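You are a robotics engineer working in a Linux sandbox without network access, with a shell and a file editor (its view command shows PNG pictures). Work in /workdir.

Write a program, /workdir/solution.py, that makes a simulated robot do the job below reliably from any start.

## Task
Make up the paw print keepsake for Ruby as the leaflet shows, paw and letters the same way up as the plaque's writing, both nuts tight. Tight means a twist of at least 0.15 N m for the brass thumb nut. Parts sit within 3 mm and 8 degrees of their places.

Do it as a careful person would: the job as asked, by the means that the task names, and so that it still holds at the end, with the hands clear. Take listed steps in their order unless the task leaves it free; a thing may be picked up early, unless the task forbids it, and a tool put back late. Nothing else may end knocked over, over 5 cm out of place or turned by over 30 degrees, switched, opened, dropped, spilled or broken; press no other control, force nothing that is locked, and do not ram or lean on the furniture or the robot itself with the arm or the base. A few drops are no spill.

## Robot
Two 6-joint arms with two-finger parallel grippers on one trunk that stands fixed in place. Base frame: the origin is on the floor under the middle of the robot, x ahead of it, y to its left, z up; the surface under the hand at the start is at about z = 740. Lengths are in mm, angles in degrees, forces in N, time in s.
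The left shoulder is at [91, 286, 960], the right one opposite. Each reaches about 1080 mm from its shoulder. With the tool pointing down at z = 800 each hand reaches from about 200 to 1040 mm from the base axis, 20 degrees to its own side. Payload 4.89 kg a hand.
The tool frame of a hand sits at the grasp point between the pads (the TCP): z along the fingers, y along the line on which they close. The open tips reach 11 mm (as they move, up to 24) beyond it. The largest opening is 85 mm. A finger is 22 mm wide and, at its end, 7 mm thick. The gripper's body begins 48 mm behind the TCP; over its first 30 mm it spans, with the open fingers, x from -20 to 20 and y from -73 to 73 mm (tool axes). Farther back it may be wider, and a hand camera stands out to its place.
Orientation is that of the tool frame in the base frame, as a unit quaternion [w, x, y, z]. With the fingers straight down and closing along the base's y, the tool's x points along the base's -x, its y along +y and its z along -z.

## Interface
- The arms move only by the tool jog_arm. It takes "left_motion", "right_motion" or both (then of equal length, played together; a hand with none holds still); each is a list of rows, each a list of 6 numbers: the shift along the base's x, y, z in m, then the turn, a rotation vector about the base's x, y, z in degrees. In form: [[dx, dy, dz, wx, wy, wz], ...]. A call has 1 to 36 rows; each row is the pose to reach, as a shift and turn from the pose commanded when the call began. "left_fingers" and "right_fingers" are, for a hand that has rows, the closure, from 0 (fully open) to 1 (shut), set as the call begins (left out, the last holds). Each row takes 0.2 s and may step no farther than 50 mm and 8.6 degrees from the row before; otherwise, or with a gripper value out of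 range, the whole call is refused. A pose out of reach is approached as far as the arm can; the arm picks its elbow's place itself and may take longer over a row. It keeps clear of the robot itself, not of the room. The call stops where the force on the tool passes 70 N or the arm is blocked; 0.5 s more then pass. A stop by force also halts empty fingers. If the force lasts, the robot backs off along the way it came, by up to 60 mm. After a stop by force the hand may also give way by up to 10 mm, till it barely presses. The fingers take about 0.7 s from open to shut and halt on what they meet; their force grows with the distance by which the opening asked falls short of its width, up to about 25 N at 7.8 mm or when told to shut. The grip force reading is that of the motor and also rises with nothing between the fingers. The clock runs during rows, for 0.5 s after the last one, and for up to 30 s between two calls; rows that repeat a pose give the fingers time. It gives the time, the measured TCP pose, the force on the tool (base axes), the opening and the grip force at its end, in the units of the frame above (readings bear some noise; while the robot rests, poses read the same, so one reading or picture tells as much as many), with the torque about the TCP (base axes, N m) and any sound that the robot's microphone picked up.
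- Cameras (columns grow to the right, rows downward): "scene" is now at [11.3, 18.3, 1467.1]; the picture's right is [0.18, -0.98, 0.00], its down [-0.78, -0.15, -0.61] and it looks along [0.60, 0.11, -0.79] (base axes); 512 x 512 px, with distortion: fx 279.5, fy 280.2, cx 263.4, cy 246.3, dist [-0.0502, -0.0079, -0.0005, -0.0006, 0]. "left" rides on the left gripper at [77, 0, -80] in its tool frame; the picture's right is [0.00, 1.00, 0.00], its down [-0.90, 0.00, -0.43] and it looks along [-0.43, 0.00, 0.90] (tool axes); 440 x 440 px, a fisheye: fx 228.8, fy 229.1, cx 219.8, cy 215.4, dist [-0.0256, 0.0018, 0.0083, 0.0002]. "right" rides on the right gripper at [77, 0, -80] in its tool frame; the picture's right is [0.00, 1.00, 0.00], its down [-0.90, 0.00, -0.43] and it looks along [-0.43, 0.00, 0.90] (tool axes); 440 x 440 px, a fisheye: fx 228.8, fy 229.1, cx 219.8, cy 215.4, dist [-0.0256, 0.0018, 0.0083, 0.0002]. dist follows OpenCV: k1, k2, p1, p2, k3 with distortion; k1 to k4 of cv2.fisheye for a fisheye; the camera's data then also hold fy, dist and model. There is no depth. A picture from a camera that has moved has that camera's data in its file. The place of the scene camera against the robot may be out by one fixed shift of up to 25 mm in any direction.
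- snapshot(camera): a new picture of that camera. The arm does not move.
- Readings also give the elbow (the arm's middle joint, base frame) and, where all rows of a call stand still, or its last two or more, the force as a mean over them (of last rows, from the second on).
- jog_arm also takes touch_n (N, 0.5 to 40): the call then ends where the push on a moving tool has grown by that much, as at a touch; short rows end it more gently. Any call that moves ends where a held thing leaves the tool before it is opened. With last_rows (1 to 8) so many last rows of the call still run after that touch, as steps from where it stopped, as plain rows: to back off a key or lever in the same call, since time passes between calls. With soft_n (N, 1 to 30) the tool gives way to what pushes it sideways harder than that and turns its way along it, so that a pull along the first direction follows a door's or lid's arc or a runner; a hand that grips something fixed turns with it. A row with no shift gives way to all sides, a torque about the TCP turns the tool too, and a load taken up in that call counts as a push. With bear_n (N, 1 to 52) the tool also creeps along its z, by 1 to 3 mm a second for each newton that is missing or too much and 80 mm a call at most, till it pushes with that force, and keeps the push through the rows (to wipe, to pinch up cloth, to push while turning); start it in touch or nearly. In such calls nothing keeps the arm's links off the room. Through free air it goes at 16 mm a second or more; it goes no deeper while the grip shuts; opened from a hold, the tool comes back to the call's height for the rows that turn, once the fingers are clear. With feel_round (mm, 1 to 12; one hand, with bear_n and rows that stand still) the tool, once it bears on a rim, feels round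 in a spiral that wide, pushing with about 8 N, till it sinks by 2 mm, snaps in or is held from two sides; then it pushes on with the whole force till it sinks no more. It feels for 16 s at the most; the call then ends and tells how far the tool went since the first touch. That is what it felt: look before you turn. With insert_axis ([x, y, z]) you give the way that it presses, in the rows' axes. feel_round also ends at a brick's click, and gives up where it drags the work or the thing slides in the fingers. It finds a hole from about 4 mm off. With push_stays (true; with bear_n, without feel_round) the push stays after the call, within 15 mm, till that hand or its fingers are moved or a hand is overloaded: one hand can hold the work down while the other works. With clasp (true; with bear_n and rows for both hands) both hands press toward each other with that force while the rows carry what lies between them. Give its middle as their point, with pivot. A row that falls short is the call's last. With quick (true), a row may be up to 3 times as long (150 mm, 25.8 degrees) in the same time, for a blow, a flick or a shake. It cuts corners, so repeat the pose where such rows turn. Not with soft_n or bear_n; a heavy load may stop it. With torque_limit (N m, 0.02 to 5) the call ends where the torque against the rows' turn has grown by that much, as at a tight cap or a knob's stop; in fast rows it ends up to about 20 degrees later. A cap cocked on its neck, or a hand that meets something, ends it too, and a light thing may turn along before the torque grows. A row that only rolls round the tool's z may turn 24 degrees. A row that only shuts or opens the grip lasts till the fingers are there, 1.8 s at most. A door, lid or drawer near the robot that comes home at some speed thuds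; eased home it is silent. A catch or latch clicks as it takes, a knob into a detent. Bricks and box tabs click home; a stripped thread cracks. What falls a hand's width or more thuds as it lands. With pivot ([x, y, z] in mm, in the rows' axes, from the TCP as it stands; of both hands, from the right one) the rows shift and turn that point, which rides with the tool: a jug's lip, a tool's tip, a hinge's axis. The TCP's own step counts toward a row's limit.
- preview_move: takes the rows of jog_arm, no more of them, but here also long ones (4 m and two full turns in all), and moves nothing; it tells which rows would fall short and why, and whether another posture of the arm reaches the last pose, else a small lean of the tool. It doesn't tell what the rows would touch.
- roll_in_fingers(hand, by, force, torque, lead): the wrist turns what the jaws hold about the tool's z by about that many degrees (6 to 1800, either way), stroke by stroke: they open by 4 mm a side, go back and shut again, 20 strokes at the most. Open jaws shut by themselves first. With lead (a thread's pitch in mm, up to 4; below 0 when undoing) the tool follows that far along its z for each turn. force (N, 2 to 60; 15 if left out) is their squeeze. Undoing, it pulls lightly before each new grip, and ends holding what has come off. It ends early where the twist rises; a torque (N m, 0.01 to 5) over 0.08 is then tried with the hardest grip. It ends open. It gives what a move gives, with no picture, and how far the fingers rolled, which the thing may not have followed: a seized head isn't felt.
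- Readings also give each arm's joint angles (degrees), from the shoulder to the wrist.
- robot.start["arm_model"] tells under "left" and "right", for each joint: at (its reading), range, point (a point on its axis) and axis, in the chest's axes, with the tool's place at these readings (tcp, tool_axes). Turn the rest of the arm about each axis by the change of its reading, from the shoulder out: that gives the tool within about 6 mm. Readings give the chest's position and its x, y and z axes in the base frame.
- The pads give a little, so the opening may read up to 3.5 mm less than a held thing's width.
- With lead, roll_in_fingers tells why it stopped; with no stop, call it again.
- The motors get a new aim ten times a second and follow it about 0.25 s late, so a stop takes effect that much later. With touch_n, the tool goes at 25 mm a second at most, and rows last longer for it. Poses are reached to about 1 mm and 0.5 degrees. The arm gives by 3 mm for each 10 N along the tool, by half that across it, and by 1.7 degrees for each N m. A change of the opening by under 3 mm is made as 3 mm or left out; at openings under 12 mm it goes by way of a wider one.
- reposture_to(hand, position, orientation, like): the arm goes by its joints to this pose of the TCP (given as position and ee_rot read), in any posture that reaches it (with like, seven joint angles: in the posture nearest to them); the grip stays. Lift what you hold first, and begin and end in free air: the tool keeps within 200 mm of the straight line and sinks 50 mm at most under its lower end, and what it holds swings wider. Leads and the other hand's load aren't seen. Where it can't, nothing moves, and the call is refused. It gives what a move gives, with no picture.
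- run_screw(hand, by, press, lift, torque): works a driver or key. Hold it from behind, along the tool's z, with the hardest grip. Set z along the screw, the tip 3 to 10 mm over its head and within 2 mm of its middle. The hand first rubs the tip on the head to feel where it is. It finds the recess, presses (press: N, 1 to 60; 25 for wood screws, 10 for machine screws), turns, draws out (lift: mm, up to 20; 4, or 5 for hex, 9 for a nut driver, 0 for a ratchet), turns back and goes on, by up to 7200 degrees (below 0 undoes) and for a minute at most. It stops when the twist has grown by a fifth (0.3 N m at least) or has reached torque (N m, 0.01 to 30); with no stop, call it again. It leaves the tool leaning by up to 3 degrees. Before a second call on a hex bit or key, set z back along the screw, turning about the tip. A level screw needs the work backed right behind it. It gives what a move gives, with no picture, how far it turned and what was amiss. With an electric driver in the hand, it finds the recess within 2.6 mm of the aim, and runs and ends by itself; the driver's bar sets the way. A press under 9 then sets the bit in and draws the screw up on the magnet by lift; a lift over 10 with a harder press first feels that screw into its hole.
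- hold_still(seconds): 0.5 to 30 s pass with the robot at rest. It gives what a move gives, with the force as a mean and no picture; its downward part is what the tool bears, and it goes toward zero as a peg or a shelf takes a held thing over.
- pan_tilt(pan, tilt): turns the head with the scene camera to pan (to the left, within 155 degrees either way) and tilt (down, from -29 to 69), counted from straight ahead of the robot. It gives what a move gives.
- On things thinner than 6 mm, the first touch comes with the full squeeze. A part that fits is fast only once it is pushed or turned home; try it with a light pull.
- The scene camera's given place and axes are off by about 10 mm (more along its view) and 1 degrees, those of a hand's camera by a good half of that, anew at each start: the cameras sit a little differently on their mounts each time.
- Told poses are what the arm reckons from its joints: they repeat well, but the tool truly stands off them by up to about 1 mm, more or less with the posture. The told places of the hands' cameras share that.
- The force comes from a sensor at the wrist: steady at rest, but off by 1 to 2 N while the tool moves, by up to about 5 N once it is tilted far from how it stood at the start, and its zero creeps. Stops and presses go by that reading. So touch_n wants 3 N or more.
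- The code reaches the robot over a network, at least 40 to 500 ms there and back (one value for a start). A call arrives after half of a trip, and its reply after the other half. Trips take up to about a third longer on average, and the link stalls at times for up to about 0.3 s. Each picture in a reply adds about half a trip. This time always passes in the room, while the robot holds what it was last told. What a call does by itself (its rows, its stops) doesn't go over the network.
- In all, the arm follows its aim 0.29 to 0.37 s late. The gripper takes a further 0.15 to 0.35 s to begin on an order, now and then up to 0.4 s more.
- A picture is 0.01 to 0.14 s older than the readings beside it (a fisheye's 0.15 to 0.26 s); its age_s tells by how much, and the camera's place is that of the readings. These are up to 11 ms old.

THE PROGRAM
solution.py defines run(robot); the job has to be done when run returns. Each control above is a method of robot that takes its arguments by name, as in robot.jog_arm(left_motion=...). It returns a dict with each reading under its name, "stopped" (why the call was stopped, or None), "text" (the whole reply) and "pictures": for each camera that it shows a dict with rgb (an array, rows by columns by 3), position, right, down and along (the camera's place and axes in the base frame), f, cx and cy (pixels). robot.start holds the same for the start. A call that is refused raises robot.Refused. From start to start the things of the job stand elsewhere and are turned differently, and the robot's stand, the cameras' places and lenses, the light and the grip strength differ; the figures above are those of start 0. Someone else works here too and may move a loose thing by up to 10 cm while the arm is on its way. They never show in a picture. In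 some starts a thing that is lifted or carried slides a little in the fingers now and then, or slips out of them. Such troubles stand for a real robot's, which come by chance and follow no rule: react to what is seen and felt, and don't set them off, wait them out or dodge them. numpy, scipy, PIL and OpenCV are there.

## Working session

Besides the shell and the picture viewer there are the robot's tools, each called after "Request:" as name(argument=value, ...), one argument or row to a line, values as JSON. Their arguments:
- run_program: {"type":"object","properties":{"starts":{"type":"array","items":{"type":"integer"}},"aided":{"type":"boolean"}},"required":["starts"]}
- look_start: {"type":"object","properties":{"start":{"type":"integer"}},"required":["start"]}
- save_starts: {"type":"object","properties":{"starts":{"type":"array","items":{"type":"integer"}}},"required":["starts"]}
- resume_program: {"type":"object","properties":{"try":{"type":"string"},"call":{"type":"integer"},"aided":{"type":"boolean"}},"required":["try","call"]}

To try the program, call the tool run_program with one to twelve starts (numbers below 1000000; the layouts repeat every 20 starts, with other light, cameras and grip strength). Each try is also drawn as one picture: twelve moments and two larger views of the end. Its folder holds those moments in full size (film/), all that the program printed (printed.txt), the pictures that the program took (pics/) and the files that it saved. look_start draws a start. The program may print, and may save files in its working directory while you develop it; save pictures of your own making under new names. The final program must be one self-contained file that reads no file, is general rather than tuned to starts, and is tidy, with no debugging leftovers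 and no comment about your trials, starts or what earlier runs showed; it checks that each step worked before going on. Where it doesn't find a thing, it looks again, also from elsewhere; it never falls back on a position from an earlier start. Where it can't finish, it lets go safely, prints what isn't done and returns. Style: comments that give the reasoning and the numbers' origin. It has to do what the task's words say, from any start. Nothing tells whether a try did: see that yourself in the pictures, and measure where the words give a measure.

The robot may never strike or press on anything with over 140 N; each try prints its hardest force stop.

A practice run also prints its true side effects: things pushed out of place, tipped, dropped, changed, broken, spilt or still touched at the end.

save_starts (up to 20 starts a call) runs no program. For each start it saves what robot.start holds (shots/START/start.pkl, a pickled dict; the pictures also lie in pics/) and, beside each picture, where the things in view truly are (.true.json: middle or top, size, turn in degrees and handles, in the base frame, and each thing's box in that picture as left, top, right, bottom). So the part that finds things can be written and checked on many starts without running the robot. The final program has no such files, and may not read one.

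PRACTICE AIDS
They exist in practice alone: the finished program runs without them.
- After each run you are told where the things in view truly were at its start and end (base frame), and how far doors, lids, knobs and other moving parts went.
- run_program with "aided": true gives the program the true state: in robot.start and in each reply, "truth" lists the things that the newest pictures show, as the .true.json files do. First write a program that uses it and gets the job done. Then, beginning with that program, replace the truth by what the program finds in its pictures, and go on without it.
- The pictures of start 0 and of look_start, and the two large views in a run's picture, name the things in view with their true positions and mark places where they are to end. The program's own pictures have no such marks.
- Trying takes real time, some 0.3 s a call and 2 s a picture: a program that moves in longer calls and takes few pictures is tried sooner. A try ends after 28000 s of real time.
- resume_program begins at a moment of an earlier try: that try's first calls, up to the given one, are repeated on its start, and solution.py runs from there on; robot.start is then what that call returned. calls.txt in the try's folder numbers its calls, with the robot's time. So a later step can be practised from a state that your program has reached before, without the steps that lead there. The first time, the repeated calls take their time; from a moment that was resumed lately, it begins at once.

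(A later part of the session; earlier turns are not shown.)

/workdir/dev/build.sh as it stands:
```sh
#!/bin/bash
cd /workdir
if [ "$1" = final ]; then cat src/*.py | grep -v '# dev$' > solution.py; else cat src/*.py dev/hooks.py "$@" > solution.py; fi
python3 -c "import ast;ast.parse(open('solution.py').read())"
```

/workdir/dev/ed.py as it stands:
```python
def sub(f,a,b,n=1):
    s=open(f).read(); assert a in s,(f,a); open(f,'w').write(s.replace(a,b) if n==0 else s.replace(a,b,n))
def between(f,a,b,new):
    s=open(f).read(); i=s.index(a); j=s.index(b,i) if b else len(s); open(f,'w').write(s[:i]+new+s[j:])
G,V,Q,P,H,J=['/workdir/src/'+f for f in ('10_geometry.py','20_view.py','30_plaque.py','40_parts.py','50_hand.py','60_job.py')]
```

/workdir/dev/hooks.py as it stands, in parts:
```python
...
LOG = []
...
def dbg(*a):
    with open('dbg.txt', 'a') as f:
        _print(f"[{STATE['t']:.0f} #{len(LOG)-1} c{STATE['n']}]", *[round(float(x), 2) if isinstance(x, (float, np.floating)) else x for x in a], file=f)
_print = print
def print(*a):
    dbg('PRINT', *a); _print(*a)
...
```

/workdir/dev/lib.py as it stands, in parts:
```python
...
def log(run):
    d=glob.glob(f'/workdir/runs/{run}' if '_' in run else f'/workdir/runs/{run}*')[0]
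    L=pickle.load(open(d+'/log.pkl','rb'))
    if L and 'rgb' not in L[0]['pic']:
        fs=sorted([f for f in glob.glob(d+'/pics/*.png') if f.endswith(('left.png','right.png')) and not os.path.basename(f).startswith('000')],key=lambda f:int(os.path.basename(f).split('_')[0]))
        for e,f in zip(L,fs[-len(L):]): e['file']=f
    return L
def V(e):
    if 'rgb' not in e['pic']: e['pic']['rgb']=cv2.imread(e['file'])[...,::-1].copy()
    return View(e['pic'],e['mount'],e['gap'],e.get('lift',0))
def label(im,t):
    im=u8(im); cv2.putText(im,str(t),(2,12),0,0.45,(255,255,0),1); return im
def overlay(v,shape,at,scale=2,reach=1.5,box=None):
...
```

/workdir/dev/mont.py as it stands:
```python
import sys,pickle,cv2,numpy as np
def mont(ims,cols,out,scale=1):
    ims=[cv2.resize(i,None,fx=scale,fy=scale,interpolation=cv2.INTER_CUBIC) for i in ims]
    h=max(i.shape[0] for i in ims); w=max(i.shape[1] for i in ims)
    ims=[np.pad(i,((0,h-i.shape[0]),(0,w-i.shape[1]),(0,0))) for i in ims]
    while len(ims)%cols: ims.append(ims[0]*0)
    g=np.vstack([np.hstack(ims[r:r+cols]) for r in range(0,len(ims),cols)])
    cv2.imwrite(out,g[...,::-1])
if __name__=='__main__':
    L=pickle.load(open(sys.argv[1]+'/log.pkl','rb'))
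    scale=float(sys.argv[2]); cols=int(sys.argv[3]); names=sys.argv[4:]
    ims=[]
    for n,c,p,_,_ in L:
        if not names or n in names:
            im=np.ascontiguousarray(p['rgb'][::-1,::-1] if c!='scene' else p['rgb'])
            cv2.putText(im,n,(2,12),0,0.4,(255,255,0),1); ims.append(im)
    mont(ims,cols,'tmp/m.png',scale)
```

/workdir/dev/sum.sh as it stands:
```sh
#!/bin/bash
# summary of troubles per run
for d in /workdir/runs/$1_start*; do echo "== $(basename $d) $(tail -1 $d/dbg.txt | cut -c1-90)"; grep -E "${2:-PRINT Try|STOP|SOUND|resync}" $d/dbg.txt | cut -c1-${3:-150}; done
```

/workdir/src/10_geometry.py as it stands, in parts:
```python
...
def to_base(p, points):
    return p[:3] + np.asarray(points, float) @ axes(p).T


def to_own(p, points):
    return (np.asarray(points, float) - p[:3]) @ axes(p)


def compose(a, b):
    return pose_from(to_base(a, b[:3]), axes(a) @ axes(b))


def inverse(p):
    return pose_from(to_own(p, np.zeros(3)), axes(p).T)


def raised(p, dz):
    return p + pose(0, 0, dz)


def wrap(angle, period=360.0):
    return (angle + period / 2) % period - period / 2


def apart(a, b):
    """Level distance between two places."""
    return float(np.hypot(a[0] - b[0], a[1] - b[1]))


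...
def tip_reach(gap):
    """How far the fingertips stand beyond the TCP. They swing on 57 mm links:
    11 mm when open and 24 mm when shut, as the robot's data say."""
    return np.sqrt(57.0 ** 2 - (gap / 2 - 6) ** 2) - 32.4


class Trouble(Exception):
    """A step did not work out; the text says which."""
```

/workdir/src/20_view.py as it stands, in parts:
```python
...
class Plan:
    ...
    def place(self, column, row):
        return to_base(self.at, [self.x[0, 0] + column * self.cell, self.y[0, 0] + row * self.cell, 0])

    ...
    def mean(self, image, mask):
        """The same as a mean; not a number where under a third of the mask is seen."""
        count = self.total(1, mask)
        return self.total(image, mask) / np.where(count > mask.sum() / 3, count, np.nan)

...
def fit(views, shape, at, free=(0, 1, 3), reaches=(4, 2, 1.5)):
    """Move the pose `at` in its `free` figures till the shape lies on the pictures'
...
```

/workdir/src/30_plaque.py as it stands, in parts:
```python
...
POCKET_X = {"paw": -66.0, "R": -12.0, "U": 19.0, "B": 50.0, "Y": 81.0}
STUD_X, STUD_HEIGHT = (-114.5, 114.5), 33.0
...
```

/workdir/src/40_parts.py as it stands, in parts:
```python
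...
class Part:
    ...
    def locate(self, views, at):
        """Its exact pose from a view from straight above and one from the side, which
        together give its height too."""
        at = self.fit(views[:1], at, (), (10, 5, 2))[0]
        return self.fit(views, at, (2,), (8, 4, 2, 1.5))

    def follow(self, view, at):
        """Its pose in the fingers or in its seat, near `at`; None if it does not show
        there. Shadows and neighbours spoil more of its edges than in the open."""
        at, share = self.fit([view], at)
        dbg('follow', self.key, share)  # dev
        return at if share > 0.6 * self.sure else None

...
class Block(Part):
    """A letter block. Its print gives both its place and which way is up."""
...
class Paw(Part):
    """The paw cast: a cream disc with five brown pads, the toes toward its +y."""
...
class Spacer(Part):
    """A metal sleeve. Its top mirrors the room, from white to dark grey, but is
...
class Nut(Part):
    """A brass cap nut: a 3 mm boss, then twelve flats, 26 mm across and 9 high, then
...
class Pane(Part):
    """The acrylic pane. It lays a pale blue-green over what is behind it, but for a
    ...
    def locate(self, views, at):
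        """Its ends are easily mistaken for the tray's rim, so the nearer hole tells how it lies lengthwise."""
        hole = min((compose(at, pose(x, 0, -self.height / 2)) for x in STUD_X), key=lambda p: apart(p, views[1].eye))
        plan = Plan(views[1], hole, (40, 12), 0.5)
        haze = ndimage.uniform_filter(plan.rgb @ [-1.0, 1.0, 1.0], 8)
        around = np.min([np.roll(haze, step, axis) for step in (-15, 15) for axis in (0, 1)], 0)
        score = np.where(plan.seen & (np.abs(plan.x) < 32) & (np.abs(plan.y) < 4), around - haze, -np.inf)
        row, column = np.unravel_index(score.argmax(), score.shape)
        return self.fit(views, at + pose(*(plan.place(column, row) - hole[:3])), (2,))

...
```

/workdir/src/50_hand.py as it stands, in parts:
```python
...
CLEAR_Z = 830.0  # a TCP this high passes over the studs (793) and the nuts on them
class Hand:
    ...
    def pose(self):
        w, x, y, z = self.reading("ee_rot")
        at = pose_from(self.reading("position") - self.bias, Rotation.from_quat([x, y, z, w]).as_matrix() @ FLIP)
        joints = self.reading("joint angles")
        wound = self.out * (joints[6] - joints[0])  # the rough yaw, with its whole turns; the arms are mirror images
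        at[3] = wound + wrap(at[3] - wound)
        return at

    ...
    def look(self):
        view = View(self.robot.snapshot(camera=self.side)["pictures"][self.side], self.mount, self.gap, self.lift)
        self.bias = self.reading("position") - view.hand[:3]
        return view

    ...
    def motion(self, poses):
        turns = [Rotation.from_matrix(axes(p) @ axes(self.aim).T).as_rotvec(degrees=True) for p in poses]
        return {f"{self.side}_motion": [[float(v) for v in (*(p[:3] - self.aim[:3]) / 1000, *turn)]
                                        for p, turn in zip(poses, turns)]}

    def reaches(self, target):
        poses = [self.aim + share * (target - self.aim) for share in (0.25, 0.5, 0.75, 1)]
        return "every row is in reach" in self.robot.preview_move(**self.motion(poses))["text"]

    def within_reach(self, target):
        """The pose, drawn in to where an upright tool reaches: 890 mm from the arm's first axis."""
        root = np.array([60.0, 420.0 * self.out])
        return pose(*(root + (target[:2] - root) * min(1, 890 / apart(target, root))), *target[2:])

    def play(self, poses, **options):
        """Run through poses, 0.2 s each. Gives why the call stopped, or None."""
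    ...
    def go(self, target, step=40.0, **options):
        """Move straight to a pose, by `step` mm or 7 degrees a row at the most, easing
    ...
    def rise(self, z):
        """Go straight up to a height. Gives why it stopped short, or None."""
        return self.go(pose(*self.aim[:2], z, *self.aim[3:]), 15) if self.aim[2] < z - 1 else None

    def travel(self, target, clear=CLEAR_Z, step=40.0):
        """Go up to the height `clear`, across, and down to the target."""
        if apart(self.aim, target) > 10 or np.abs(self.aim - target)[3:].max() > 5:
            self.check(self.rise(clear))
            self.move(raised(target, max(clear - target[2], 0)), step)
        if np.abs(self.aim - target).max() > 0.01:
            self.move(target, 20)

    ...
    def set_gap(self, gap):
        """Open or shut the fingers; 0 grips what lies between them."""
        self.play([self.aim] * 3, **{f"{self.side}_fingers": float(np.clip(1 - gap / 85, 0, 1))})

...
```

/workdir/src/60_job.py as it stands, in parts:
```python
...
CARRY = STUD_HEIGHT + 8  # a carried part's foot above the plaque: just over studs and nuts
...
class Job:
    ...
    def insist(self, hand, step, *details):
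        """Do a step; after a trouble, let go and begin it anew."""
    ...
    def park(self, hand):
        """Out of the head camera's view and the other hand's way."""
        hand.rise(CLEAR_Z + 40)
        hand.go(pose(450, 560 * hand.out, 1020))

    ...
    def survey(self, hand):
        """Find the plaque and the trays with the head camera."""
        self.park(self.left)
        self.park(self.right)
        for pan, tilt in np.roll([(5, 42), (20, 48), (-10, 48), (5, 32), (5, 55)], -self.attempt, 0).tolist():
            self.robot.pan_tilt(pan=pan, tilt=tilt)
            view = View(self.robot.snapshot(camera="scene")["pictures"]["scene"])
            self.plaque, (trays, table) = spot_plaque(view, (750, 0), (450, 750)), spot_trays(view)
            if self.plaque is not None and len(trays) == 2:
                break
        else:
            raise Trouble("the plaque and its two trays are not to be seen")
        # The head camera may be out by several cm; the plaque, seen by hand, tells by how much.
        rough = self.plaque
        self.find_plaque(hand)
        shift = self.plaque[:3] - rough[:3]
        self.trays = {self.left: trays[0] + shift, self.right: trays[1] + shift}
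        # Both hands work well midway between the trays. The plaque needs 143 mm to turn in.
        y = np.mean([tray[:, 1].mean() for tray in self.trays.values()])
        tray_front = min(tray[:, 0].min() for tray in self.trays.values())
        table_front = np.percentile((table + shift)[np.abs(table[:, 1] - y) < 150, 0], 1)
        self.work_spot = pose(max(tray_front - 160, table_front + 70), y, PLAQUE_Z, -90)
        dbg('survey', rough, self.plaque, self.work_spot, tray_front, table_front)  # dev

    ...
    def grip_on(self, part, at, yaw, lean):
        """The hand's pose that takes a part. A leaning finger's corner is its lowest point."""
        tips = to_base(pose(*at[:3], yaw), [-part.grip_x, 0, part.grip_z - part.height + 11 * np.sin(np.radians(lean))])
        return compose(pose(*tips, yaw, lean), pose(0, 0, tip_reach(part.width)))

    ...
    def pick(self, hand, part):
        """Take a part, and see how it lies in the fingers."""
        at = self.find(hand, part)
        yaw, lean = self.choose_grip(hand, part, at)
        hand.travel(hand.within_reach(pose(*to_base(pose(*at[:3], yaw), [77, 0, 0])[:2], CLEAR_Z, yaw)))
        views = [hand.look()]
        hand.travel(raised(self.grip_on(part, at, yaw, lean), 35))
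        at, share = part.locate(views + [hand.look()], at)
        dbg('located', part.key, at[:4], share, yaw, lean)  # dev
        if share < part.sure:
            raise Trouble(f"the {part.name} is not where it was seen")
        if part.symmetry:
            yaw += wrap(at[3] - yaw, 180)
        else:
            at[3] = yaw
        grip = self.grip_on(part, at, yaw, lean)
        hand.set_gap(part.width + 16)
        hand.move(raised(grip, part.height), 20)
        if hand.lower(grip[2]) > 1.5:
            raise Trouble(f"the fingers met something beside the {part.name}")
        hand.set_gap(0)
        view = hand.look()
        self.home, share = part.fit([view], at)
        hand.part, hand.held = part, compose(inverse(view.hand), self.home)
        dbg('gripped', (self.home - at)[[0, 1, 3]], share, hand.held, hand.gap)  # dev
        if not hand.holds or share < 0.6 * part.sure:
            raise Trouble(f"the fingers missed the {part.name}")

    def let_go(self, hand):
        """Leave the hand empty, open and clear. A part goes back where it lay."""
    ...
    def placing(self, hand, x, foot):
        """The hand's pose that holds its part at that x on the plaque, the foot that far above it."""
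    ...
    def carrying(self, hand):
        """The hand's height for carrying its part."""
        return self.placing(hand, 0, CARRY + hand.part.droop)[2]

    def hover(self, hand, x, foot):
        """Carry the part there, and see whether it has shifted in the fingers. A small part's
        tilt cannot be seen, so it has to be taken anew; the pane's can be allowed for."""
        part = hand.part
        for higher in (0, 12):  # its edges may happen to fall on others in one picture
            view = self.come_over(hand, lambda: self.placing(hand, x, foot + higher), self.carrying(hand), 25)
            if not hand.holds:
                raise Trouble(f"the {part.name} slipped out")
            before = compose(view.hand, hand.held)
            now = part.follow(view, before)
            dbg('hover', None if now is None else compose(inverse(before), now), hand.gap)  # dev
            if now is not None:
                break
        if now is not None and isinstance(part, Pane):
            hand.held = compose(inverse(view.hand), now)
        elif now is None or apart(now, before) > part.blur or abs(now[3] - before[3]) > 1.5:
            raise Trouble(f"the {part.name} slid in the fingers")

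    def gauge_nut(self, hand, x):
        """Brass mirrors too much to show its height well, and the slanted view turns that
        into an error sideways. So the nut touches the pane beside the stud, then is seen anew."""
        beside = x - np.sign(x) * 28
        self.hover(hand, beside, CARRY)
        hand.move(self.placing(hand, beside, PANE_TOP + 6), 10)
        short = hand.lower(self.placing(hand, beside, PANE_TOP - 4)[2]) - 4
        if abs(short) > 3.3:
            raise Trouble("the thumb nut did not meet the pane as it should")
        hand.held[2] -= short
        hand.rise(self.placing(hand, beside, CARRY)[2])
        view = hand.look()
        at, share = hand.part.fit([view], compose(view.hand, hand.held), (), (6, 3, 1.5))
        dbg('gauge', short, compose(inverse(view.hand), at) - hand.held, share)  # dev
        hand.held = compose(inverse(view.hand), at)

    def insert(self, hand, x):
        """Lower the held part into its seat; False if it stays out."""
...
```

View /workdir/tmp/m.png

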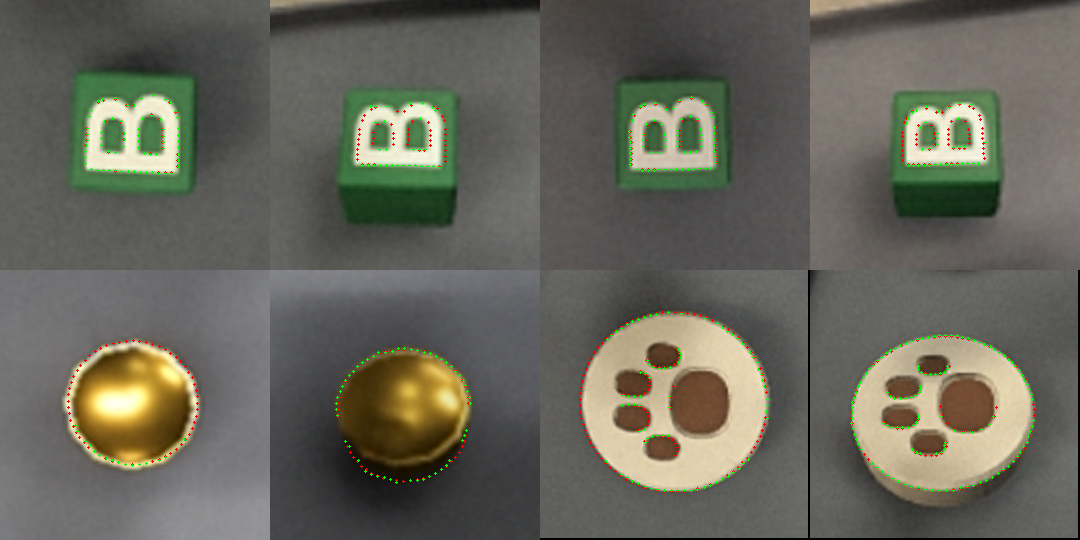

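```bash
cd /workdir; python3 - <<'E'
exec(open('dev/ed.py').read())
sub(P,'''        at = self.fit(views[:1], at, (), (10, 5, 2))[0]
        return self.fit(views, at, (2,), (8, 4, 2, 1.5))
''','''        at = self.fit(views[:1], at, (), (10, 5, 2))[0]
        return self.confirm(views, self.fit(views, at, (2,), (8, 4, 2))[0])

    def confirm(self, views, at):
        """Fit each view by itself, as the arm's figures for them may differ by a mm.
        Gives the pose in the last view and the worse share."""
        fits = [self.fit([view], at, (), (3, 1.5)) for view in views]
        return fits[-1][0], min(share for _, share in fits)
''')
sub(P,"        return self.fit(views, at + pose(*(plan.place(column, row) - hole[:3])), (2,))","        return self.confirm(views, self.fit(views, at + pose(*(plan.place(column, row) - hole[:3])), (2,))[0])")
sub(J,"        if share < part.sure:\n","        if share < 0.7 * part.sure:\n")
sub(J,'''        # Both hands work well midway between the trays. The plaque needs 143 mm to turn in.
        y = np.mean([tray[:, 1].mean() for tray in self.trays.values()])
''','''        # The work spot is between the trays' fronts, and so near the robot's middle that each
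        # hand reaches the far stud with 80 mm to spare. The plaque needs 143 mm to turn in.
        y = np.clip(np.mean([tray[:, 1].mean() for tray in self.trays.values()]), -70, 70)
''')
between(J,'''        """Carry the part there, and see whether it has shifted in the fingers.''','''        part = hand.part
        for higher''','''        """Carry the part there, and allow for how it has slid in the fingers."""
''')
between(J,'''        if now is not None and isinstance(part, Pane):''','''    def gauge_nut''','''        if now is None:
            raise Trouble(f"the {part.name} does not show in the fingers")
        if not isinstance(part, Pane):
            if apart(now, before) < part.blur and abs(now[3] - before[3]) < 1.5:
                return
            # A small part shows where it lies, but not how far off. It slides by its weight,
            # so it is taken to be where that line of sight passes below its old place.
            now[:3] = view.eye + (now[:3] - view.eye) * apart(before, view.eye) / apart(now, view.eye)
            in_grip = to_own(view.hand, now[:3])[2] + tip_reach(part.width)
            dbg('slid', now - before, in_grip)  # dev
            if now[2] > before[2] + part.blur or in_grip < 3.5:
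                raise Trouble(f"the {part.name} slid too far in the fingers")
        hand.held = compose(inverse(view.hand), now)

''')
E
cat > dev/drop.py <<'E'


NAMES={'paw':'paw','R':'red','U':'yellow','B':'green','Y':'blue','spacer':'spacer','nut':'thumb','pane':'pane'}
RNG=np.random.default_rng()
def drop_on_way(job,hand,x,f=None):
    part=hand.part
    goal=job.placing(hand,x,CARRY+part.droop)
    hand.rise(job.carrying(hand))
    start=hand.aim; f=RNG.uniform(0,1) if f is None else f
    n=int(apart(start,goal)/25); way=goal-start
    n=max(n,int(abs(way[3])/7)+1)
    hand.go(start+f*way,25)
    hand.play([start+min(1,f+k/n)*way for k in (0.4,1.4,2.4,3.4)],**{f"{hand.side}_fingers":float(1-(part.width+6)/85)})
    hand.play([hand.aim]*3)
    return hand.aim.copy()
def gather(self):
    self.insist(self.left,self.survey); self.insist(self.left,self.bring_plaque)
    def one(hand,part,x):
        for rep in range(3 if part.key in('paw','pane') else 2):
            try: self.pick(hand,part)
            except Trouble as t: dbg('NOPICK',part.key,t); self.let_go(hand); return
            at=drop_on_way(self,hand,x); hand.part=None; hand.rise(880); hand.set_gap(85)
            hand.travel(hand.within_reach(pose(at[0],at[1]-55*hand.out,915,hand.yaw))); hand.look()
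            ts=[t for t in LOG[-1]['truth'] if NAMES[part.key] in t['name']]
            if not ts: dbg('LOST',part.key); return
            t=min(ts,key=lambda t:apart(t['centre'],at)); c=t['centre']; i=len(LOG)-1
            yaw=hand.yaw if not part.symmetry else min((wrap(t['yaw']+k) for k in (0,180)),key=lambda y:abs(y-hand.yaw))
            yaw=np.clip(yaw,-135,135)
            hand.travel(hand.within_reach(pose(*to_base(pose(*c,yaw),[77,0,0])[:2],CLEAR_Z+10,yaw))); hand.look()
            hand.travel(hand.within_reach(raised(self.grip_on(part,pose(c[0],c[1],c[2]+part.height/2),yaw,0),40)),CLEAR_Z+10); hand.look()
            dbg('DROP',part.key,i,c,t['yaw'],t['tilt'],round(apart(c,at)))
            if t['tilt']>3: return
    for part in [Paw()]+[Block(l) for l in 'RUBY']: one(self.left,part,POCKET_X[part.key])
    self.park(self.left); self.insist(self.right,self.calibrate)
    for part,x in [(Spacer(),STUD_X[0]),(Nut(),STUD_X[1]),(Pane(),0.0)]: one(self.right,part,x)
Job.run=gather
E
dev/build.sh dev/drop.py
```

```text
(no output)
```

Request:
run_program(
  starts=[213,220,219,211,228,223],
  aided=true,
)

```text
start 213: the program ran to its end; ended at 819 s after 425 calls; force stops 0; side effects: none; picture: runs/034_start213/film.png
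truly, at the start (base frame, mm): oak plaque middle [884.0, 10.0, 767.0], turned 119.0 degrees; paw cast middle [905.0, 320.0, 752.0], turned -90.0 degrees; red letter block middle [790.0, 220.0, 753.0], turned -82.0 degrees; yellow letter block middle [795.0, 342.0, 753.0], turned -96.0 degrees; green letter block middle [900.0, 222.0, 753.0], turned -100.0 degrees; blue letter block middle [820.0, 280.0, 753.0], turned -85.0 degrees; acrylic pane middle [907.0, -330.0, 758.0], turned -99.0 degrees; spacer sleeve middle [816.0, -220.0, 752.0], turned -99.0 degrees; spacer sleeve middle [807.0, -279.0, 752.0], turned -99.0 degrees; brass thumb nut middle [797.0, -344.0, 751.0], turned -99.0 degrees; brass thumb nut middle [788.0, -405.0, 751.0], turned -99.0 degrees; keepsake parts tray middle [850.0, 280.0, 746.0], turned -90.0 degrees; keepsake parts tray middle [846.0, -321.0, 747.0], turned -99.0 degrees
truly, at the end (base frame, mm): oak plaque middle [580.0, -3.0, 767.0], turned -90.0 degrees; paw cast middle [668.0, 139.0, 748.0], turned -62.0 degrees; red letter block middle [765.0, 193.0, 756.0], turned -104.0 degrees; yellow letter block middle [824.0, 78.0, 749.0], turned 14.0 degrees; green letter block middle [579.0, -53.0, 769.0], turned -171.0 degrees; blue letter block middle [706.0, 154.0, 752.0], turned -65.0 degrees; acrylic pane middle [659.0, -18.0, 744.0], turned -90.0 degrees; spacer sleeve middle [721.0, 39.0, 747.0], turned -73.0 degrees; spacer sleeve middle [562.0, 54.0, 761.0], turned -134.0 degrees; brass thumb nut middle [796.0, -343.0, 751.0], turned -101.0 degrees; brass thumb nut middle [746.0, -348.0, 751.0], turned -144.0 degrees; teal t-shirt middle [684.0, 596.0, 786.0], its own corners (two of the hem, then the upper outer ends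) [[641.0, 497.0, 742.0], [660.0, 530.0, 741.0], [724.0, 499.0, 770.0], [710.0, 500.0, 744.0]], the middle of its top edge [706.0, 655.0, 819.0], 13% lying open
The keepsake is made up and both nuts are tight.

start 220: the program ran to its end; ended at 598 s after 358 calls; force stops 0; side effects: none; picture: runs/034_start220/film.png
truly, at the start (base frame, mm): oak plaque middle [848.0, 162.0, 767.0], turned -7.0 degrees; paw cast middle [905.0, 520.0, 752.0], turned -90.0 degrees; red letter block middle [790.0, 420.0, 753.0], turned -82.0 degrees; yellow letter block middle [795.0, 542.0, 753.0], turned -96.0 degrees; green letter block middle [900.0, 422.0, 753.0], turned -100.0 degrees; blue letter block middle [820.0, 480.0, 753.0], turned -85.0 degrees; acrylic pane middle [901.0, -121.0, 758.0], turned -89.0 degrees; spacer sleeve middle [793.0, -27.0, 752.0], turned -89.0 degrees; spacer sleeve middle [794.0, -87.0, 752.0], turned -89.0 degrees; brass thumb nut middle [794.0, -152.0, 751.0], turned -89.0 degrees; brass thumb nut middle [795.0, -214.0, 751.0], turned -89.0 degrees; keepsake parts tray middle [850.0, 480.0, 746.0], turned -90.0 degrees; keepsake parts tray middle [839.0, -122.0, 747.0], turned -89.0 degrees
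truly, at the end (base frame, mm): oak plaque middle [553.0, 67.0, 767.0], turned -90.0 degrees; paw cast middle [555.0, 138.0, 766.0], turned -89.0 degrees; red letter block middle [845.0, 405.0, 753.0], turned -80.0 degrees; yellow letter block middle [702.0, 336.0, 752.0], turned -110.0 degrees; green letter block middle [564.0, 3.0, 772.0], turned -40.0 degrees; blue letter block middle [621.0, -63.0, 749.0], turned -24.0 degrees; acrylic pane middle [621.0, 52.0, 762.0], turned -97.0 degrees; spacer sleeve middle [793.0, -27.0, 752.0], turned -89.0 degrees; spacer sleeve middle [719.0, -4.0, 760.0], turned -84.0 degrees; brass thumb nut middle [794.0, -152.0, 751.0], turned -89.0 degrees; brass thumb nut middle [699.0, -130.0, 747.0], turned 1.0 degrees; teal t-shirt middle [684.0, 796.0, 786.0], its own corners (two of the hem, then the upper outer ends) [[641.0, 697.0, 742.0], [660.0, 730.0, 741.0], [724.0, 699.0, 770.0], [710.0, 700.0, 744.0]], the middle of its top edge [706.0, 855.0, 819.0], 13% lying open
Try 1 of 10: the views of the plaque disagree.
Try 2 of 10: the views of the plaque disagree.
The keepsake is made up and both nuts are tight.

start 219: the program ran to its end; ended at 644 s after 428 calls; force stops 0; side effects: none; picture: runs/034_start219/film.png
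truly, at the start (base frame, mm): oak plaque middle [843.0, 128.0, 767.0], turned -23.0 degrees; paw cast middle [905.0, 420.0, 752.0], turned -90.0 degrees; red letter block middle [790.0, 320.0, 753.0], turned -82.0 degrees; yellow letter block middle [795.0, 442.0, 753.0], turned -96.0 degrees; green letter block middle [900.0, 322.0, 753.0], turned -100.0 degrees; blue letter block middle [820.0, 380.0, 753.0], turned -85.0 degrees; acrylic pane middle [908.0, -206.0, 758.0], turned -84.0 degrees; spacer sleeve middle [791.0, -123.0, 752.0], turned -84.0 degrees; spacer sleeve middle [798.0, -183.0, 752.0], turned -84.0 degrees; brass thumb nut middle [805.0, -247.0, 751.0], turned -84.0 degrees; brass thumb nut middle [811.0, -309.0, 751.0], turned -84.0 degrees; keepsake parts tray middle [850.0, 380.0, 746.0], turned -90.0 degrees; keepsake parts tray middle [846.0, -213.0, 747.0], turned -84.0 degrees; teal t-shirt middle [684.0, 696.0, 786.0], its own corners (two of the hem, then the upper outer ends) [[641.0, 597.0, 742.0], [660.0, 630.0, 741.0], [724.0, 599.0, 770.0], [710.0, 600.0, 744.0]], the middle of its top edge [706.0, 755.0, 819.0], 13% lying open
truly, at the end (base frame, mm): oak plaque middle [564.0, 69.0, 767.0], turned -90.0 degrees; paw cast middle [564.0, 135.0, 761.0], turned -89.0 degrees; red letter block middle [684.0, 237.0, 752.0], turned -101.0 degrees; yellow letter block middle [637.0, 167.0, 749.0], turned -59.0 degrees; green letter block middle [564.0, 22.0, 766.0], turned -89.0 degrees; blue letter block middle [830.0, 370.0, 756.0], turned -86.0 degrees; acrylic pane middle [639.0, 12.0, 754.0], turned -91.0 degrees; spacer sleeve middle [716.0, -26.0, 748.0], turned -72.0 degrees; spacer sleeve middle [744.0, -99.0, 752.0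], turned -72.0 degrees; brass thumb nut middle [805.0, -247.0, 751.0], turned -84.0 degrees; brass thumb nut middle [741.0, -233.0, 753.0], turned -121.0 degrees; teal t-shirt middle [684.0, 696.0, 786.0], its own corners (two of the hem, then the upper outer ends) [[641.0, 597.0, 742.0], [660.0, 630.0, 741.0], [724.0, 599.0, 770.0], [710.0, 600.0, 744.0]], the middle of its top edge [706.0, 755.0, 819.0], 13% lying open
The keepsake is made up and both nuts are tight.

start 211: the program ran to its end; ended at 615 s after 347 calls; force stops 0; side effects: none; picture: runs/034_start211/film.png
truly, at the start (base frame, mm): oak plaque middle [827.0, 243.0, 767.0], turned -27.0 degrees; paw cast middle [959.0, 516.0, 752.0], turned -92.0 degrees; red letter block middle [841.0, 419.0, 753.0], turned -84.0 degrees; yellow letter block middle [850.0, 541.0, 753.0], turned -98.0 degrees; green letter block middle [951.0, 418.0, 753.0], turned -102.0 degrees; blue letter block middle [873.0, 478.0, 753.0], turned -87.0 degrees; acrylic pane middle [949.0, -86.0, 758.0], turned -89.0 degrees; spacer sleeve middle [840.0, 8.0, 752.0], turned -89.0 degrees; spacer sleeve middle [841.0, -52.0, 752.0], turned -89.0 degrees; brass thumb nut middle [842.0, -117.0, 751.0], turned -89.0 degrees; brass thumb nut middle [843.0, -179.0, 751.0], turned -89.0 degrees; keepsake parts tray middle [887.0, -86.0, 747.0], turned -89.0 degrees; keepsake parts tray middle [903.0, 477.0, 746.0], turned -92.0 degrees
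truly, at the end (base frame, mm): 
The keepsake is made up and both nuts are tight.

start 228: the program ran to its end; ended at 482 s after 261 calls; force stops 0; side effects: none; picture: runs/034_start228/film.png
truly, at the start (base frame, mm): oak plaque middle [890.0, 58.0, 767.0], turned -9.0 degrees; paw cast middle [960.0, 484.0, 752.0], turned -92.0 degrees; red letter block middle [842.0, 388.0, 753.0], turned -84.0 degrees; yellow letter block middle [851.0, 510.0, 753.0], turned -98.0 degrees; green letter block middle [952.0, 386.0, 753.0], turned -102.0 degrees; blue letter block middle [874.0, 447.0, 753.0], turned -87.0 degrees; acrylic pane middle [951.0, -194.0, 758.0], turned -97.0 degrees; spacer sleeve middle [856.0, -87.0, 752.0], turned -97.0 degrees; spacer sleeve middle [849.0, -147.0, 752.0], turned -97.0 degrees; brass thumb nut middle [841.0, -211.0, 751.0], turned -97.0 degrees; brass thumb nut middle [834.0, -273.0, 751.0], turned -97.0 degrees; keepsake parts tray middle [889.0, -187.0, 747.0], turned -97.0 degrees
truly, at the end (base frame, mm): oak plaque middle [603.0, 68.0, 767.0], turned -90.0 degrees; paw cast middle [668.0, 188.0, 760.0], turned -95.0 degrees; red letter block middle [617.0, 98.0, 769.0], turned -91.0 degrees; yellow letter block middle [700.0, 143.0, 750.0], turned -20.0 degrees; green letter block middle [861.0, 292.0, 749.0], turned -99.0 degrees; blue letter block middle [754.0, 248.0, 749.0], turned -95.0 degrees; acrylic pane middle [687.0, 13.0, 762.0], turned -98.0 degrees; spacer sleeve middle [856.0, -87.0, 752.0], turned -97.0 degrees; spacer sleeve middle [720.0, 62.0, 747.0], turned -87.0 degrees; brass thumb nut middle [841.0, -211.0, 751.0], turned -97.0 degrees; brass thumb nut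 middle [859.0, -290.0, 751.0], turned -96.0 degrees; teal t-shirt middle [734.0, 746.0, 786.0], its own corners (two of the hem, then the upper outer ends) [[691.0, 647.0, 742.0], [710.0, 680.0, 741.0], [774.0, 649.0, 770.0], [760.0, 650.0, 744.0]], the middle of its top edge [756.0, 805.0, 819.0], 13% lying open
The keepsake is made up and both nuts are tight.

start 223: the program ran to its end; ended at 486 s after 281 calls; force stops 0; side effects: none; picture: runs/034_start223/film.png
truly, at the start (base frame, mm): oak plaque middle [876.0, 137.0, 767.0], turned -7.0 degrees; paw cast middle [955.0, 470.0, 752.0], turned -90.0 degrees; red letter block middle [840.0, 370.0, 753.0], turned -82.0 degrees; yellow letter block middle [845.0, 492.0, 753.0], turned -96.0 degrees; green letter block middle [950.0, 372.0, 753.0], turned -100.0 degrees; blue letter block middle [870.0, 430.0, 753.0], turned -85.0 degrees; acrylic pane middle [960.0, -140.0, 758.0], turned -87.0 degrees; spacer sleeve middle [849.0, -50.0, 752.0], turned -87.0 degrees; spacer sleeve middle [852.0, -110.0, 752.0], turned -87.0 degrees; brass thumb nut middle [855.0, -175.0, 751.0], turned -87.0 degrees; brass thumb nut middle [858.0, -237.0, 751.0], turned -87.0 degrees; keepsake parts tray middle [898.0, -143.0, 747.0], turned -87.0 degrees; keepsake parts tray middle [900.0, 430.0, 746.0], turned -90.0 degrees
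truly, at the end (base frame, mm): 
The keepsake is made up and both nuts are tight.
```

```bash
cd /workdir; dev/sum.sh 034 "DROP|NOPICK|LOST|PRINT Try|STOP" 110; grep -E "calibrate|find_plaque" runs/034_start220/dbg.txt | cut -c1-170
```

```text
== 034_start211 [606 #91 c344] PRINT The keepsake is made up and both nuts are tight.
[129 #20 c67] DROP paw 18 [926.0, 475.0, 752.0] -91.0 0 45
[149 #23 c80] NOPICK paw the fingers met something beside the paw cast
[196 #30 c108] DROP R 28 [667.0, 154.0, 769.0] -90.0 0 77
[242 #38 c136] DROP R 36 [619.0, 81.0, 762.0] -90.0 0 1
[286 #45 c163] DROP U 43 [803.0, 446.0, 753.0] -97.0 0 70
[331 #52 c190] DROP U 50 [724.0, 225.0, 752.0] -75.0 90 94
[379 #59 c217] DROP B 57 [692.0, 101.0, 752.0] -24.0 90 77
[400 #62 c230] NOPICK Y the fingers met something beside the letter Y
[476 #74 c270] DROP spacer 72 [716.0, 83.0, 748.0] -86.0 0 82
[520 #81 c297] DROP spacer 79 [716.0, 83.0, 748.0] -86.0 0 39
[568 #86 c321] LOST nut
[606 #91 c344] LOST pane
== 034_start213 [810 #115 c422] PRINT The keepsake is made up and both nuts are tight.
[144 #20 c68] DROP paw 18 [693.0, 173.0, 748.0] -94.0 0 67
[193 #27 c95] DROP paw 25 [649.0, 128.0, 759.0] -93.0 26 84
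[240 #34 c122] DROP R 32 [765.0, 193.0, 756.0] -111.0 90 89
[288 #41 c149] DROP U 39 [785.0, 123.0, 749.0] 130.0 0 158
[345 #49 c178] DROP U 47 [715.0, 77.0, 749.0] 178.0 0 36
[398 #56 c205] DROP B 54 [583.0, -55.0, 770.0] 169.0 45 5
[445 #63 c231] DROP Y 61 [706.0, 154.0, 752.0] -61.0 90 123
[524 #75 c269] DROP spacer 73 [617.0, 49.0, 768.0] -113.0 0 67
[573 #82 c296] DROP spacer 80 [661.0, 41.0, 747.0] 145.0 90 47
[623 #89 c323] DROP nut 87 [746.0, -348.0, 751.0] -144.0 0 44
[649 #93 c338] STOP jog_arm stopped in row 6 (right hand): the held thing left the tool; the commanded pose is
[672 #96 c350] DROP nut 94 [746.0, -348.0, 751.0] -144.0 0 84
[724 #103 c377] DROP pane 101 [690.0, -52.0, 744.0] -98.0 0 112
[778 #111 c406] DROP pane 109 [659.0, -18.0, 744.0] -90.0 0 81
[808 #115 c421] NOPICK pane the fingers met something beside the pane
== 034_start219 [634 #116 c424] PRINT The keepsake is made up and both nuts are tight.
[118 #20 c67] DROP paw 18 [563.0, 134.0, 761.0] -94.0 0 1
[142 #25 c84] STOP jog_arm stopped in row 7 (left hand): the held thing left the tool; the commanded pose is n
[157 #28 c96] DROP paw 26 [564.0, 134.0, 761.0] -94.0 0 1
[196 #36 c125] DROP paw 34 [564.0, 135.0, 761.0] -89.0 0 1
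[234 #43 c152] DROP R 41 [684.0, 237.0, 752.0] -101.0 90 56
[272 #50 c179] DROP U 48 [637.0, 167.0, 749.0] -59.0 0 67
[293 #54 c194] NOPICK U the fingers met something beside the letter U
[337 #61 c223] DROP B 59 [564.0, 22.0, 766.0] -89.0 25 4
[376 #69 c251] DROP Y 67 [830.0, 370.0, 756.0] -86.0 90 93
[440 #81 c289] DROP spacer 79 [744.0, -99.0, 752.0] -72.0 0 68
[478 #88 c316] DROP spacer 86 [716.0, -26.0, 748.0] -72.0 0 74
[516 #95 c343] DROP nut 93 [805.0, -247.0, 751.0] -84.0 0 39
[556 #102 c370] DROP nut 100 [741.0, -233.0, 753.0] -121.0 18 44
[594 #109 c397] DROP pane 107 [832.0, -141.0, 759.0] -86.0 2 69
[634 #116 c424] DROP pane 114 [639.0, 12.0, 754.0] -91.0 21 72
== 034_start220 [588 #103 c354] PRINT The keepsake is made up and both nuts are tight.
[32 #7 c18] PRINT Try 1 of 10: the views of the plaque disagree.
[52 #12 c28] PRINT Try 2 of 10: the views of the plaque disagree.
[165 #30 c87] DROP paw 28 [560.0, 143.0, 768.0] -90.0 14 10
[176 #33 c96] NOPICK R the letter R is not where it was seen
[217 #40 c123] DROP U 38 [702.0, 336.0, 752.0] -110.0 90 69
[256 #47 c150] DROP B 45 [850.0, 335.0, 749.0] -90.0 0 88
[298 #54 c177] DROP B 52 [565.0, 3.0, 772.0] -113.0 90 20
[343 #61 c204] DROP Y 59 [657.0, -61.0, 749.0] 4.0 0 115
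[395 #70 c235] DROP Y 68 [618.0, -38.0, 749.0] -28.0 0 20
[462 #82 c273] DROP spacer 80 [760.0, -50.0, 752.0] -88.0 0 86
[501 #89 c300] DROP spacer 87 [719.0, -4.0, 760.0] -84.0 0 76
[545 #96 c327] DROP nut 94 [699.0, -130.0, 747.0] 1.0 180 58
[588 #103 c354] DROP pane 101 [621.0, 52.0, 762.0] -97.0 16 69
== 034_start223 [477 #76 c279] PRINT The keepsake is made up and both nuts are tight.
[98 #16 c49] NOPICK paw the paw cast is not where it was seen
[140 #23 c76] DROP R 21 [692.0, 185.0, 749.0] -100.0 0 61
[162 #27 c90] NOPICK R the fingers met something beside the letter R
[211 #34 c119] DROP U 32 [648.0, 110.0, 769.0] -81.0 0 67
[258 #43 c149] DROP U 41 [613.0, 80.0, 769.0] -119.0 90 29
[300 #50 c175] DROP B 48 [887.0, 292.0, 749.0] -79.0 0 89
[336 #55 c197] LOST B
[374 #60 c218] LOST Y
[435 #70 c250] LOST spacer
[474 #75 c271] LOST nut
[477 #76 c279] NOPICK pane the pane is out of reach
== 034_start228 [472 #72 c257] PRINT The keepsake is made up and both nuts are tight.
[135 #20 c67] DROP paw 18 [668.0, 188.0, 760.0] -95.0 30 81
[180 #27 c94] DROP R 25 [739.0, 259.0, 749.0] -90.0 0 71
[237 #37 c127] DROP R 35 [617.0, 98.0, 769.0] -91.0 0 22
[276 #42 c148] LOST U
[312 #47 c169] LOST B
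[348 #52 c190] LOST Y
[412 #62 c222] LOST spacer
[424 #65 c230] NOPICK nut the thumb nut is not where it was seen
[472 #72 c257] DROP pane 70 [687.0, 13.0, 762.0] -98.0 8 78
[15 #2 c8] find_plaque [845.64 165.08 751.55 173.6    0.     0.  ] 0.87
[17 #3 c10] find_plaque [845.33 164.9  751.84 173.65   0.     0.  ] 0.9
[32 #7 c18] calibrate [ -1.57   5.44 -12.99  -0.63  -0.32   1.42] [848.34 162.51 766.47  -7.6    0.     0.  ] 0.53
[37 #8 c20] find_plaque [845.34 164.82 751.51 173.64   0.     0.  ] 0.9
[52 #12 c28] calibrate [  1.8   10.48 -23.45  -0.65  -1.43   3.64] [848.15 161.25 778.   -10.04   0.     0.  ] 0.58
[57 #13 c30] find_plaque [845.17 164.78 751.66 173.65   0.     0.  ] 0.88
[72 #17 c38] calibrate [-3.94  1.5  -5.73 -0.77  0.41  0.04] [848.58 162.92 758.29  -6.08   0.     0.  ] 0.88
[106 #19 c52] find_plaque [553.98  68.4  760.3   90.34   0.     0.  ] 1.0
[122 #23 c60] calibrate [-2.92  1.74 -6.62 -0.81  0.12  0.52] [554.09  68.67 761.15 -90.12   0.     0.  ] 0.87
[408 #71 c239] find_plaque [555.46  69.92 759.56  90.39   0.     0.  ] 0.94
[423 #75 c247] calibrate [-2.68 -3.15 -1.38 -0.2  -0.04  0.38] [553.25  67.82 759.51 -90.38   0.     0.  ] 0.79
```

```bash
cd /workdir; for r in 211 213 219 220 223 228; do echo == $r; grep -B2 NOPICK runs/034_start$r/dbg.txt | cut -c1-130 | grep -v "^--"; done
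```

```text
== 211
[134 #21 c70] find paw [array([925.73, 475.5 , 761.  , -91.61])]
[141 #23 c76] located paw [925.81 475.47 760.76 -91.56] 0.85 -91.61 0
[149 #23 c80] NOPICK paw the fingers met something beside the paw cast
[385 #60 c220] find Y [array([872.15, 478.28, 763.5 , -85.88]), array([872.15, 478.28, 763.5 , -85.88])]
[392 #62 c226] located Y [872.71 478.65 763.97 -87.22] 1.0 -85.88 0
[400 #62 c230] NOPICK Y the fingers met something beside the letter Y
== 213
[790 #113 c411] find pane [array([660.77, -18.43, 762.  ,  89.69])]
[800 #115 c417] located pane [655.91 -14.61 760.55  89.55] 0.78 89.69 0
[808 #115 c421] NOPICK pane the fingers met something beside the pane
== 219
[280 #52 c184] find U [array([638.46, 168.5 , 763.5 , -59.01])]
[286 #54 c190] located U [637.42 166.84 760.28 -58.98] 1.0 -59.01 0
[293 #54 c194] NOPICK U the fingers met something beside the letter U
== 220
[170 #31 c90] find R [array([790.78, 421.02, 763.5 , -82.17])]
[176 #33 c96] located R [791.23 420.73 763.5  -81.9 ] 0.0 -82.17 0
[176 #33 c96] NOPICK R the letter R is not where it was seen
== 223
[91 #14 c43] find paw [array([955.03, 471.02, 761.  , -89.92])]
[98 #16 c49] located paw [955.59 470.82 760.01 -90.08] 0.0 -89.92 0
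[98 #16 c49] NOPICK paw the paw cast is not where it was seen
[149 #25 c81] find R [array([693.09, 188.14, 763.5 , -99.63])]
[156 #27 c87] located R [ 692.04  186.17  760.21 -100.43] 0.98 -99.63 0
[162 #27 c90] NOPICK R the fingers met something beside the letter R
[477 #76 c273] step 0.08
[477 #76 c273] find pane [array([ 961.6 , -139.91,  762.  ,   92.77])]
[477 #76 c279] NOPICK pane the pane is out of reach
== 228
[416 #63 c224] find nut [array([ 834.01, -272.78,  756.  ,    0.  ]), array([ 843.02, -211.94,  756.  ,    0.  ])]
[424 #65 c230] located nut [ 834.54 -273.5   756.      0.  ] 0.0 90.0 0
[424 #65 c230] NOPICK nut the thumb nut is not where it was seen
```

```bash
cd /workdir; python3 - <<'E'
import sys; sys.path.insert(0,'dev')
from lib import *
ims=[]
for r,i in (('211',23),('211',62),('213',115),('219',54),('220',33),('223',16),('223',27),('228',65)):
    L=log('034_start'+r); ims.append(label(V(L[i]).rgb[::-1,::-1],f'{r} {i}'))
mont(ims,4,'tmp/m.png',0.8)
E
sed -n 76,82p runs/034_start211/calls.txt;  sed -n 226,232p runs/034_start211/calls.txt; sed -n 190,195p runs/034_start219/calls.txt; sed -n 87,91p runs/034_start223/calls.txt; sed -n 272,281p runs/034_start223/calls.txt
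```

```text
76 141.5 s snapshot
77 143.6 s jog_arm
78 145.3 s jog_arm
79 147.7 s jog_arm
80 149.2 s jog_arm
81 151.7 s jog_arm
82 154.0 s jog_arm
226 391.9 s snapshot
227 394.1 s jog_arm
228 395.6 s jog_arm
229 398.3 s jog_arm
230 399.8 s jog_arm
231 401.7 s jog_arm
232 404.2 s jog_arm
190 286.2 s snapshot
191 288.2 s jog_arm
192 289.5 s jog_arm
193 291.5 s jog_arm
194 292.7 s jog_arm
195 294.4 s jog_arm
87 155.6 s snapshot
88 157.8 s jog_arm
89 159.2 s jog_arm
90 162.4 s jog_arm
91 164.6 s jog_arm
272 477.0 s jog_arm
273 477.1 s snapshot
274 478.2 s preview_move
275 478.4 s preview_move
276 478.5 s preview_move
277 478.7 s preview_move
278 478.9 s preview_move
279 479.0 s preview_move
280 480.4 s jog_arm
281 485.4 s jog_arm
```

View /workdir/tmp/m.png

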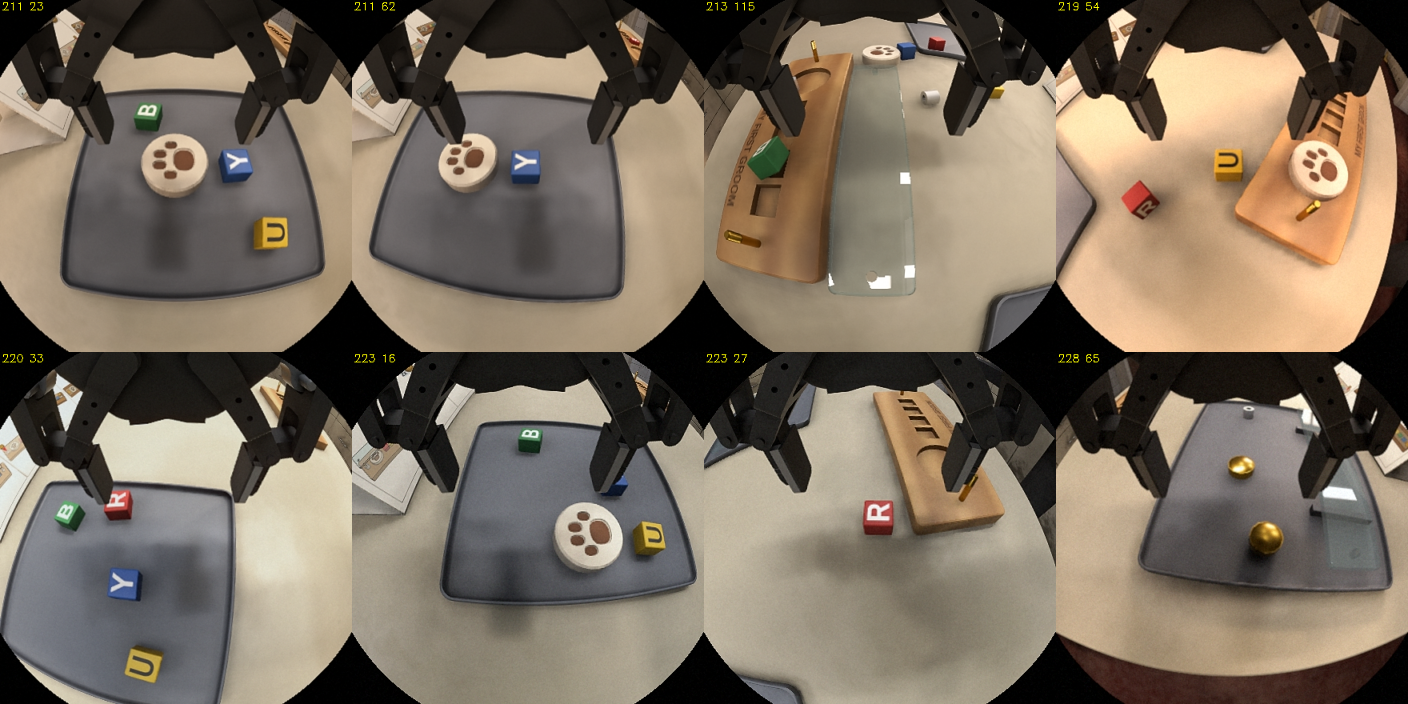

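```bash
cd /workdir; grep -h "located pane" runs/0{22,30}_*/dbg.txt | cut -c1-100 | awk '$NF>0'; cat > dev/reach.py <<'E'


def probe(self):
    h=self.right; self.park(self.left)
    h.travel(h.within_reach(pose(898,-88,915,90)))
    for yaw,lean,roll,z in ((93,0,0,772),(93,0,0,817),(93,12,0,817),(93,24,0,772),(93,24,0,817),(93,24,0,850),(93,32,0,817),(93,0,6,817),(93,0,-6,817),(93,12,6,817),(93,12,-6,817),(17,0,0,800),(17,24,0,800)):
        lo,hi=880,1100
        for _ in range(6):
            m=(lo+hi)/2
            if h.reaches(pose(m,-175,z,yaw,lean,roll)): lo=m
            else: hi=m
        _print(yaw,lean,roll,z,round(lo))
    t=pose(969,-175,817,93,24); _print(h.robot.preview_move(**h.motion([h.aim+s*(t-h.aim) for s in (.25,.5,.75,1)]))['text'][:500])
Job.run=probe
E
dev/build.sh dev/reach.py
cat > dev/t_cal.py <<'E'
from lib import *
L=log('034_start220')
ims=[]
for i in (3,4,5,6,7):
    e=L[i]; e['mount']=np.zeros(6); v=V(e); ims.append(overlay(v,plaque_outline,L[4]['plaque'],1,16))
mont(ims,5,'tmp/m.png',0.7); print(L[4]['plaque'])
E
python3 dev/t_cal.py
```

```text
[499 #68 c256] located pane [ 961.77 -166.49  761.92   90.93] 0.68 90.99 12
[555 #74 c284] located pane [ 960.83 -166.77  762.03   91.33] 0.66 91.59 24
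[439 #68 c264] located pane [ 959.2  -138.86  761.91   92.84] 0.72 92.98 24
[845.33 164.9  760.    -6.35   0.     0.  ]
```

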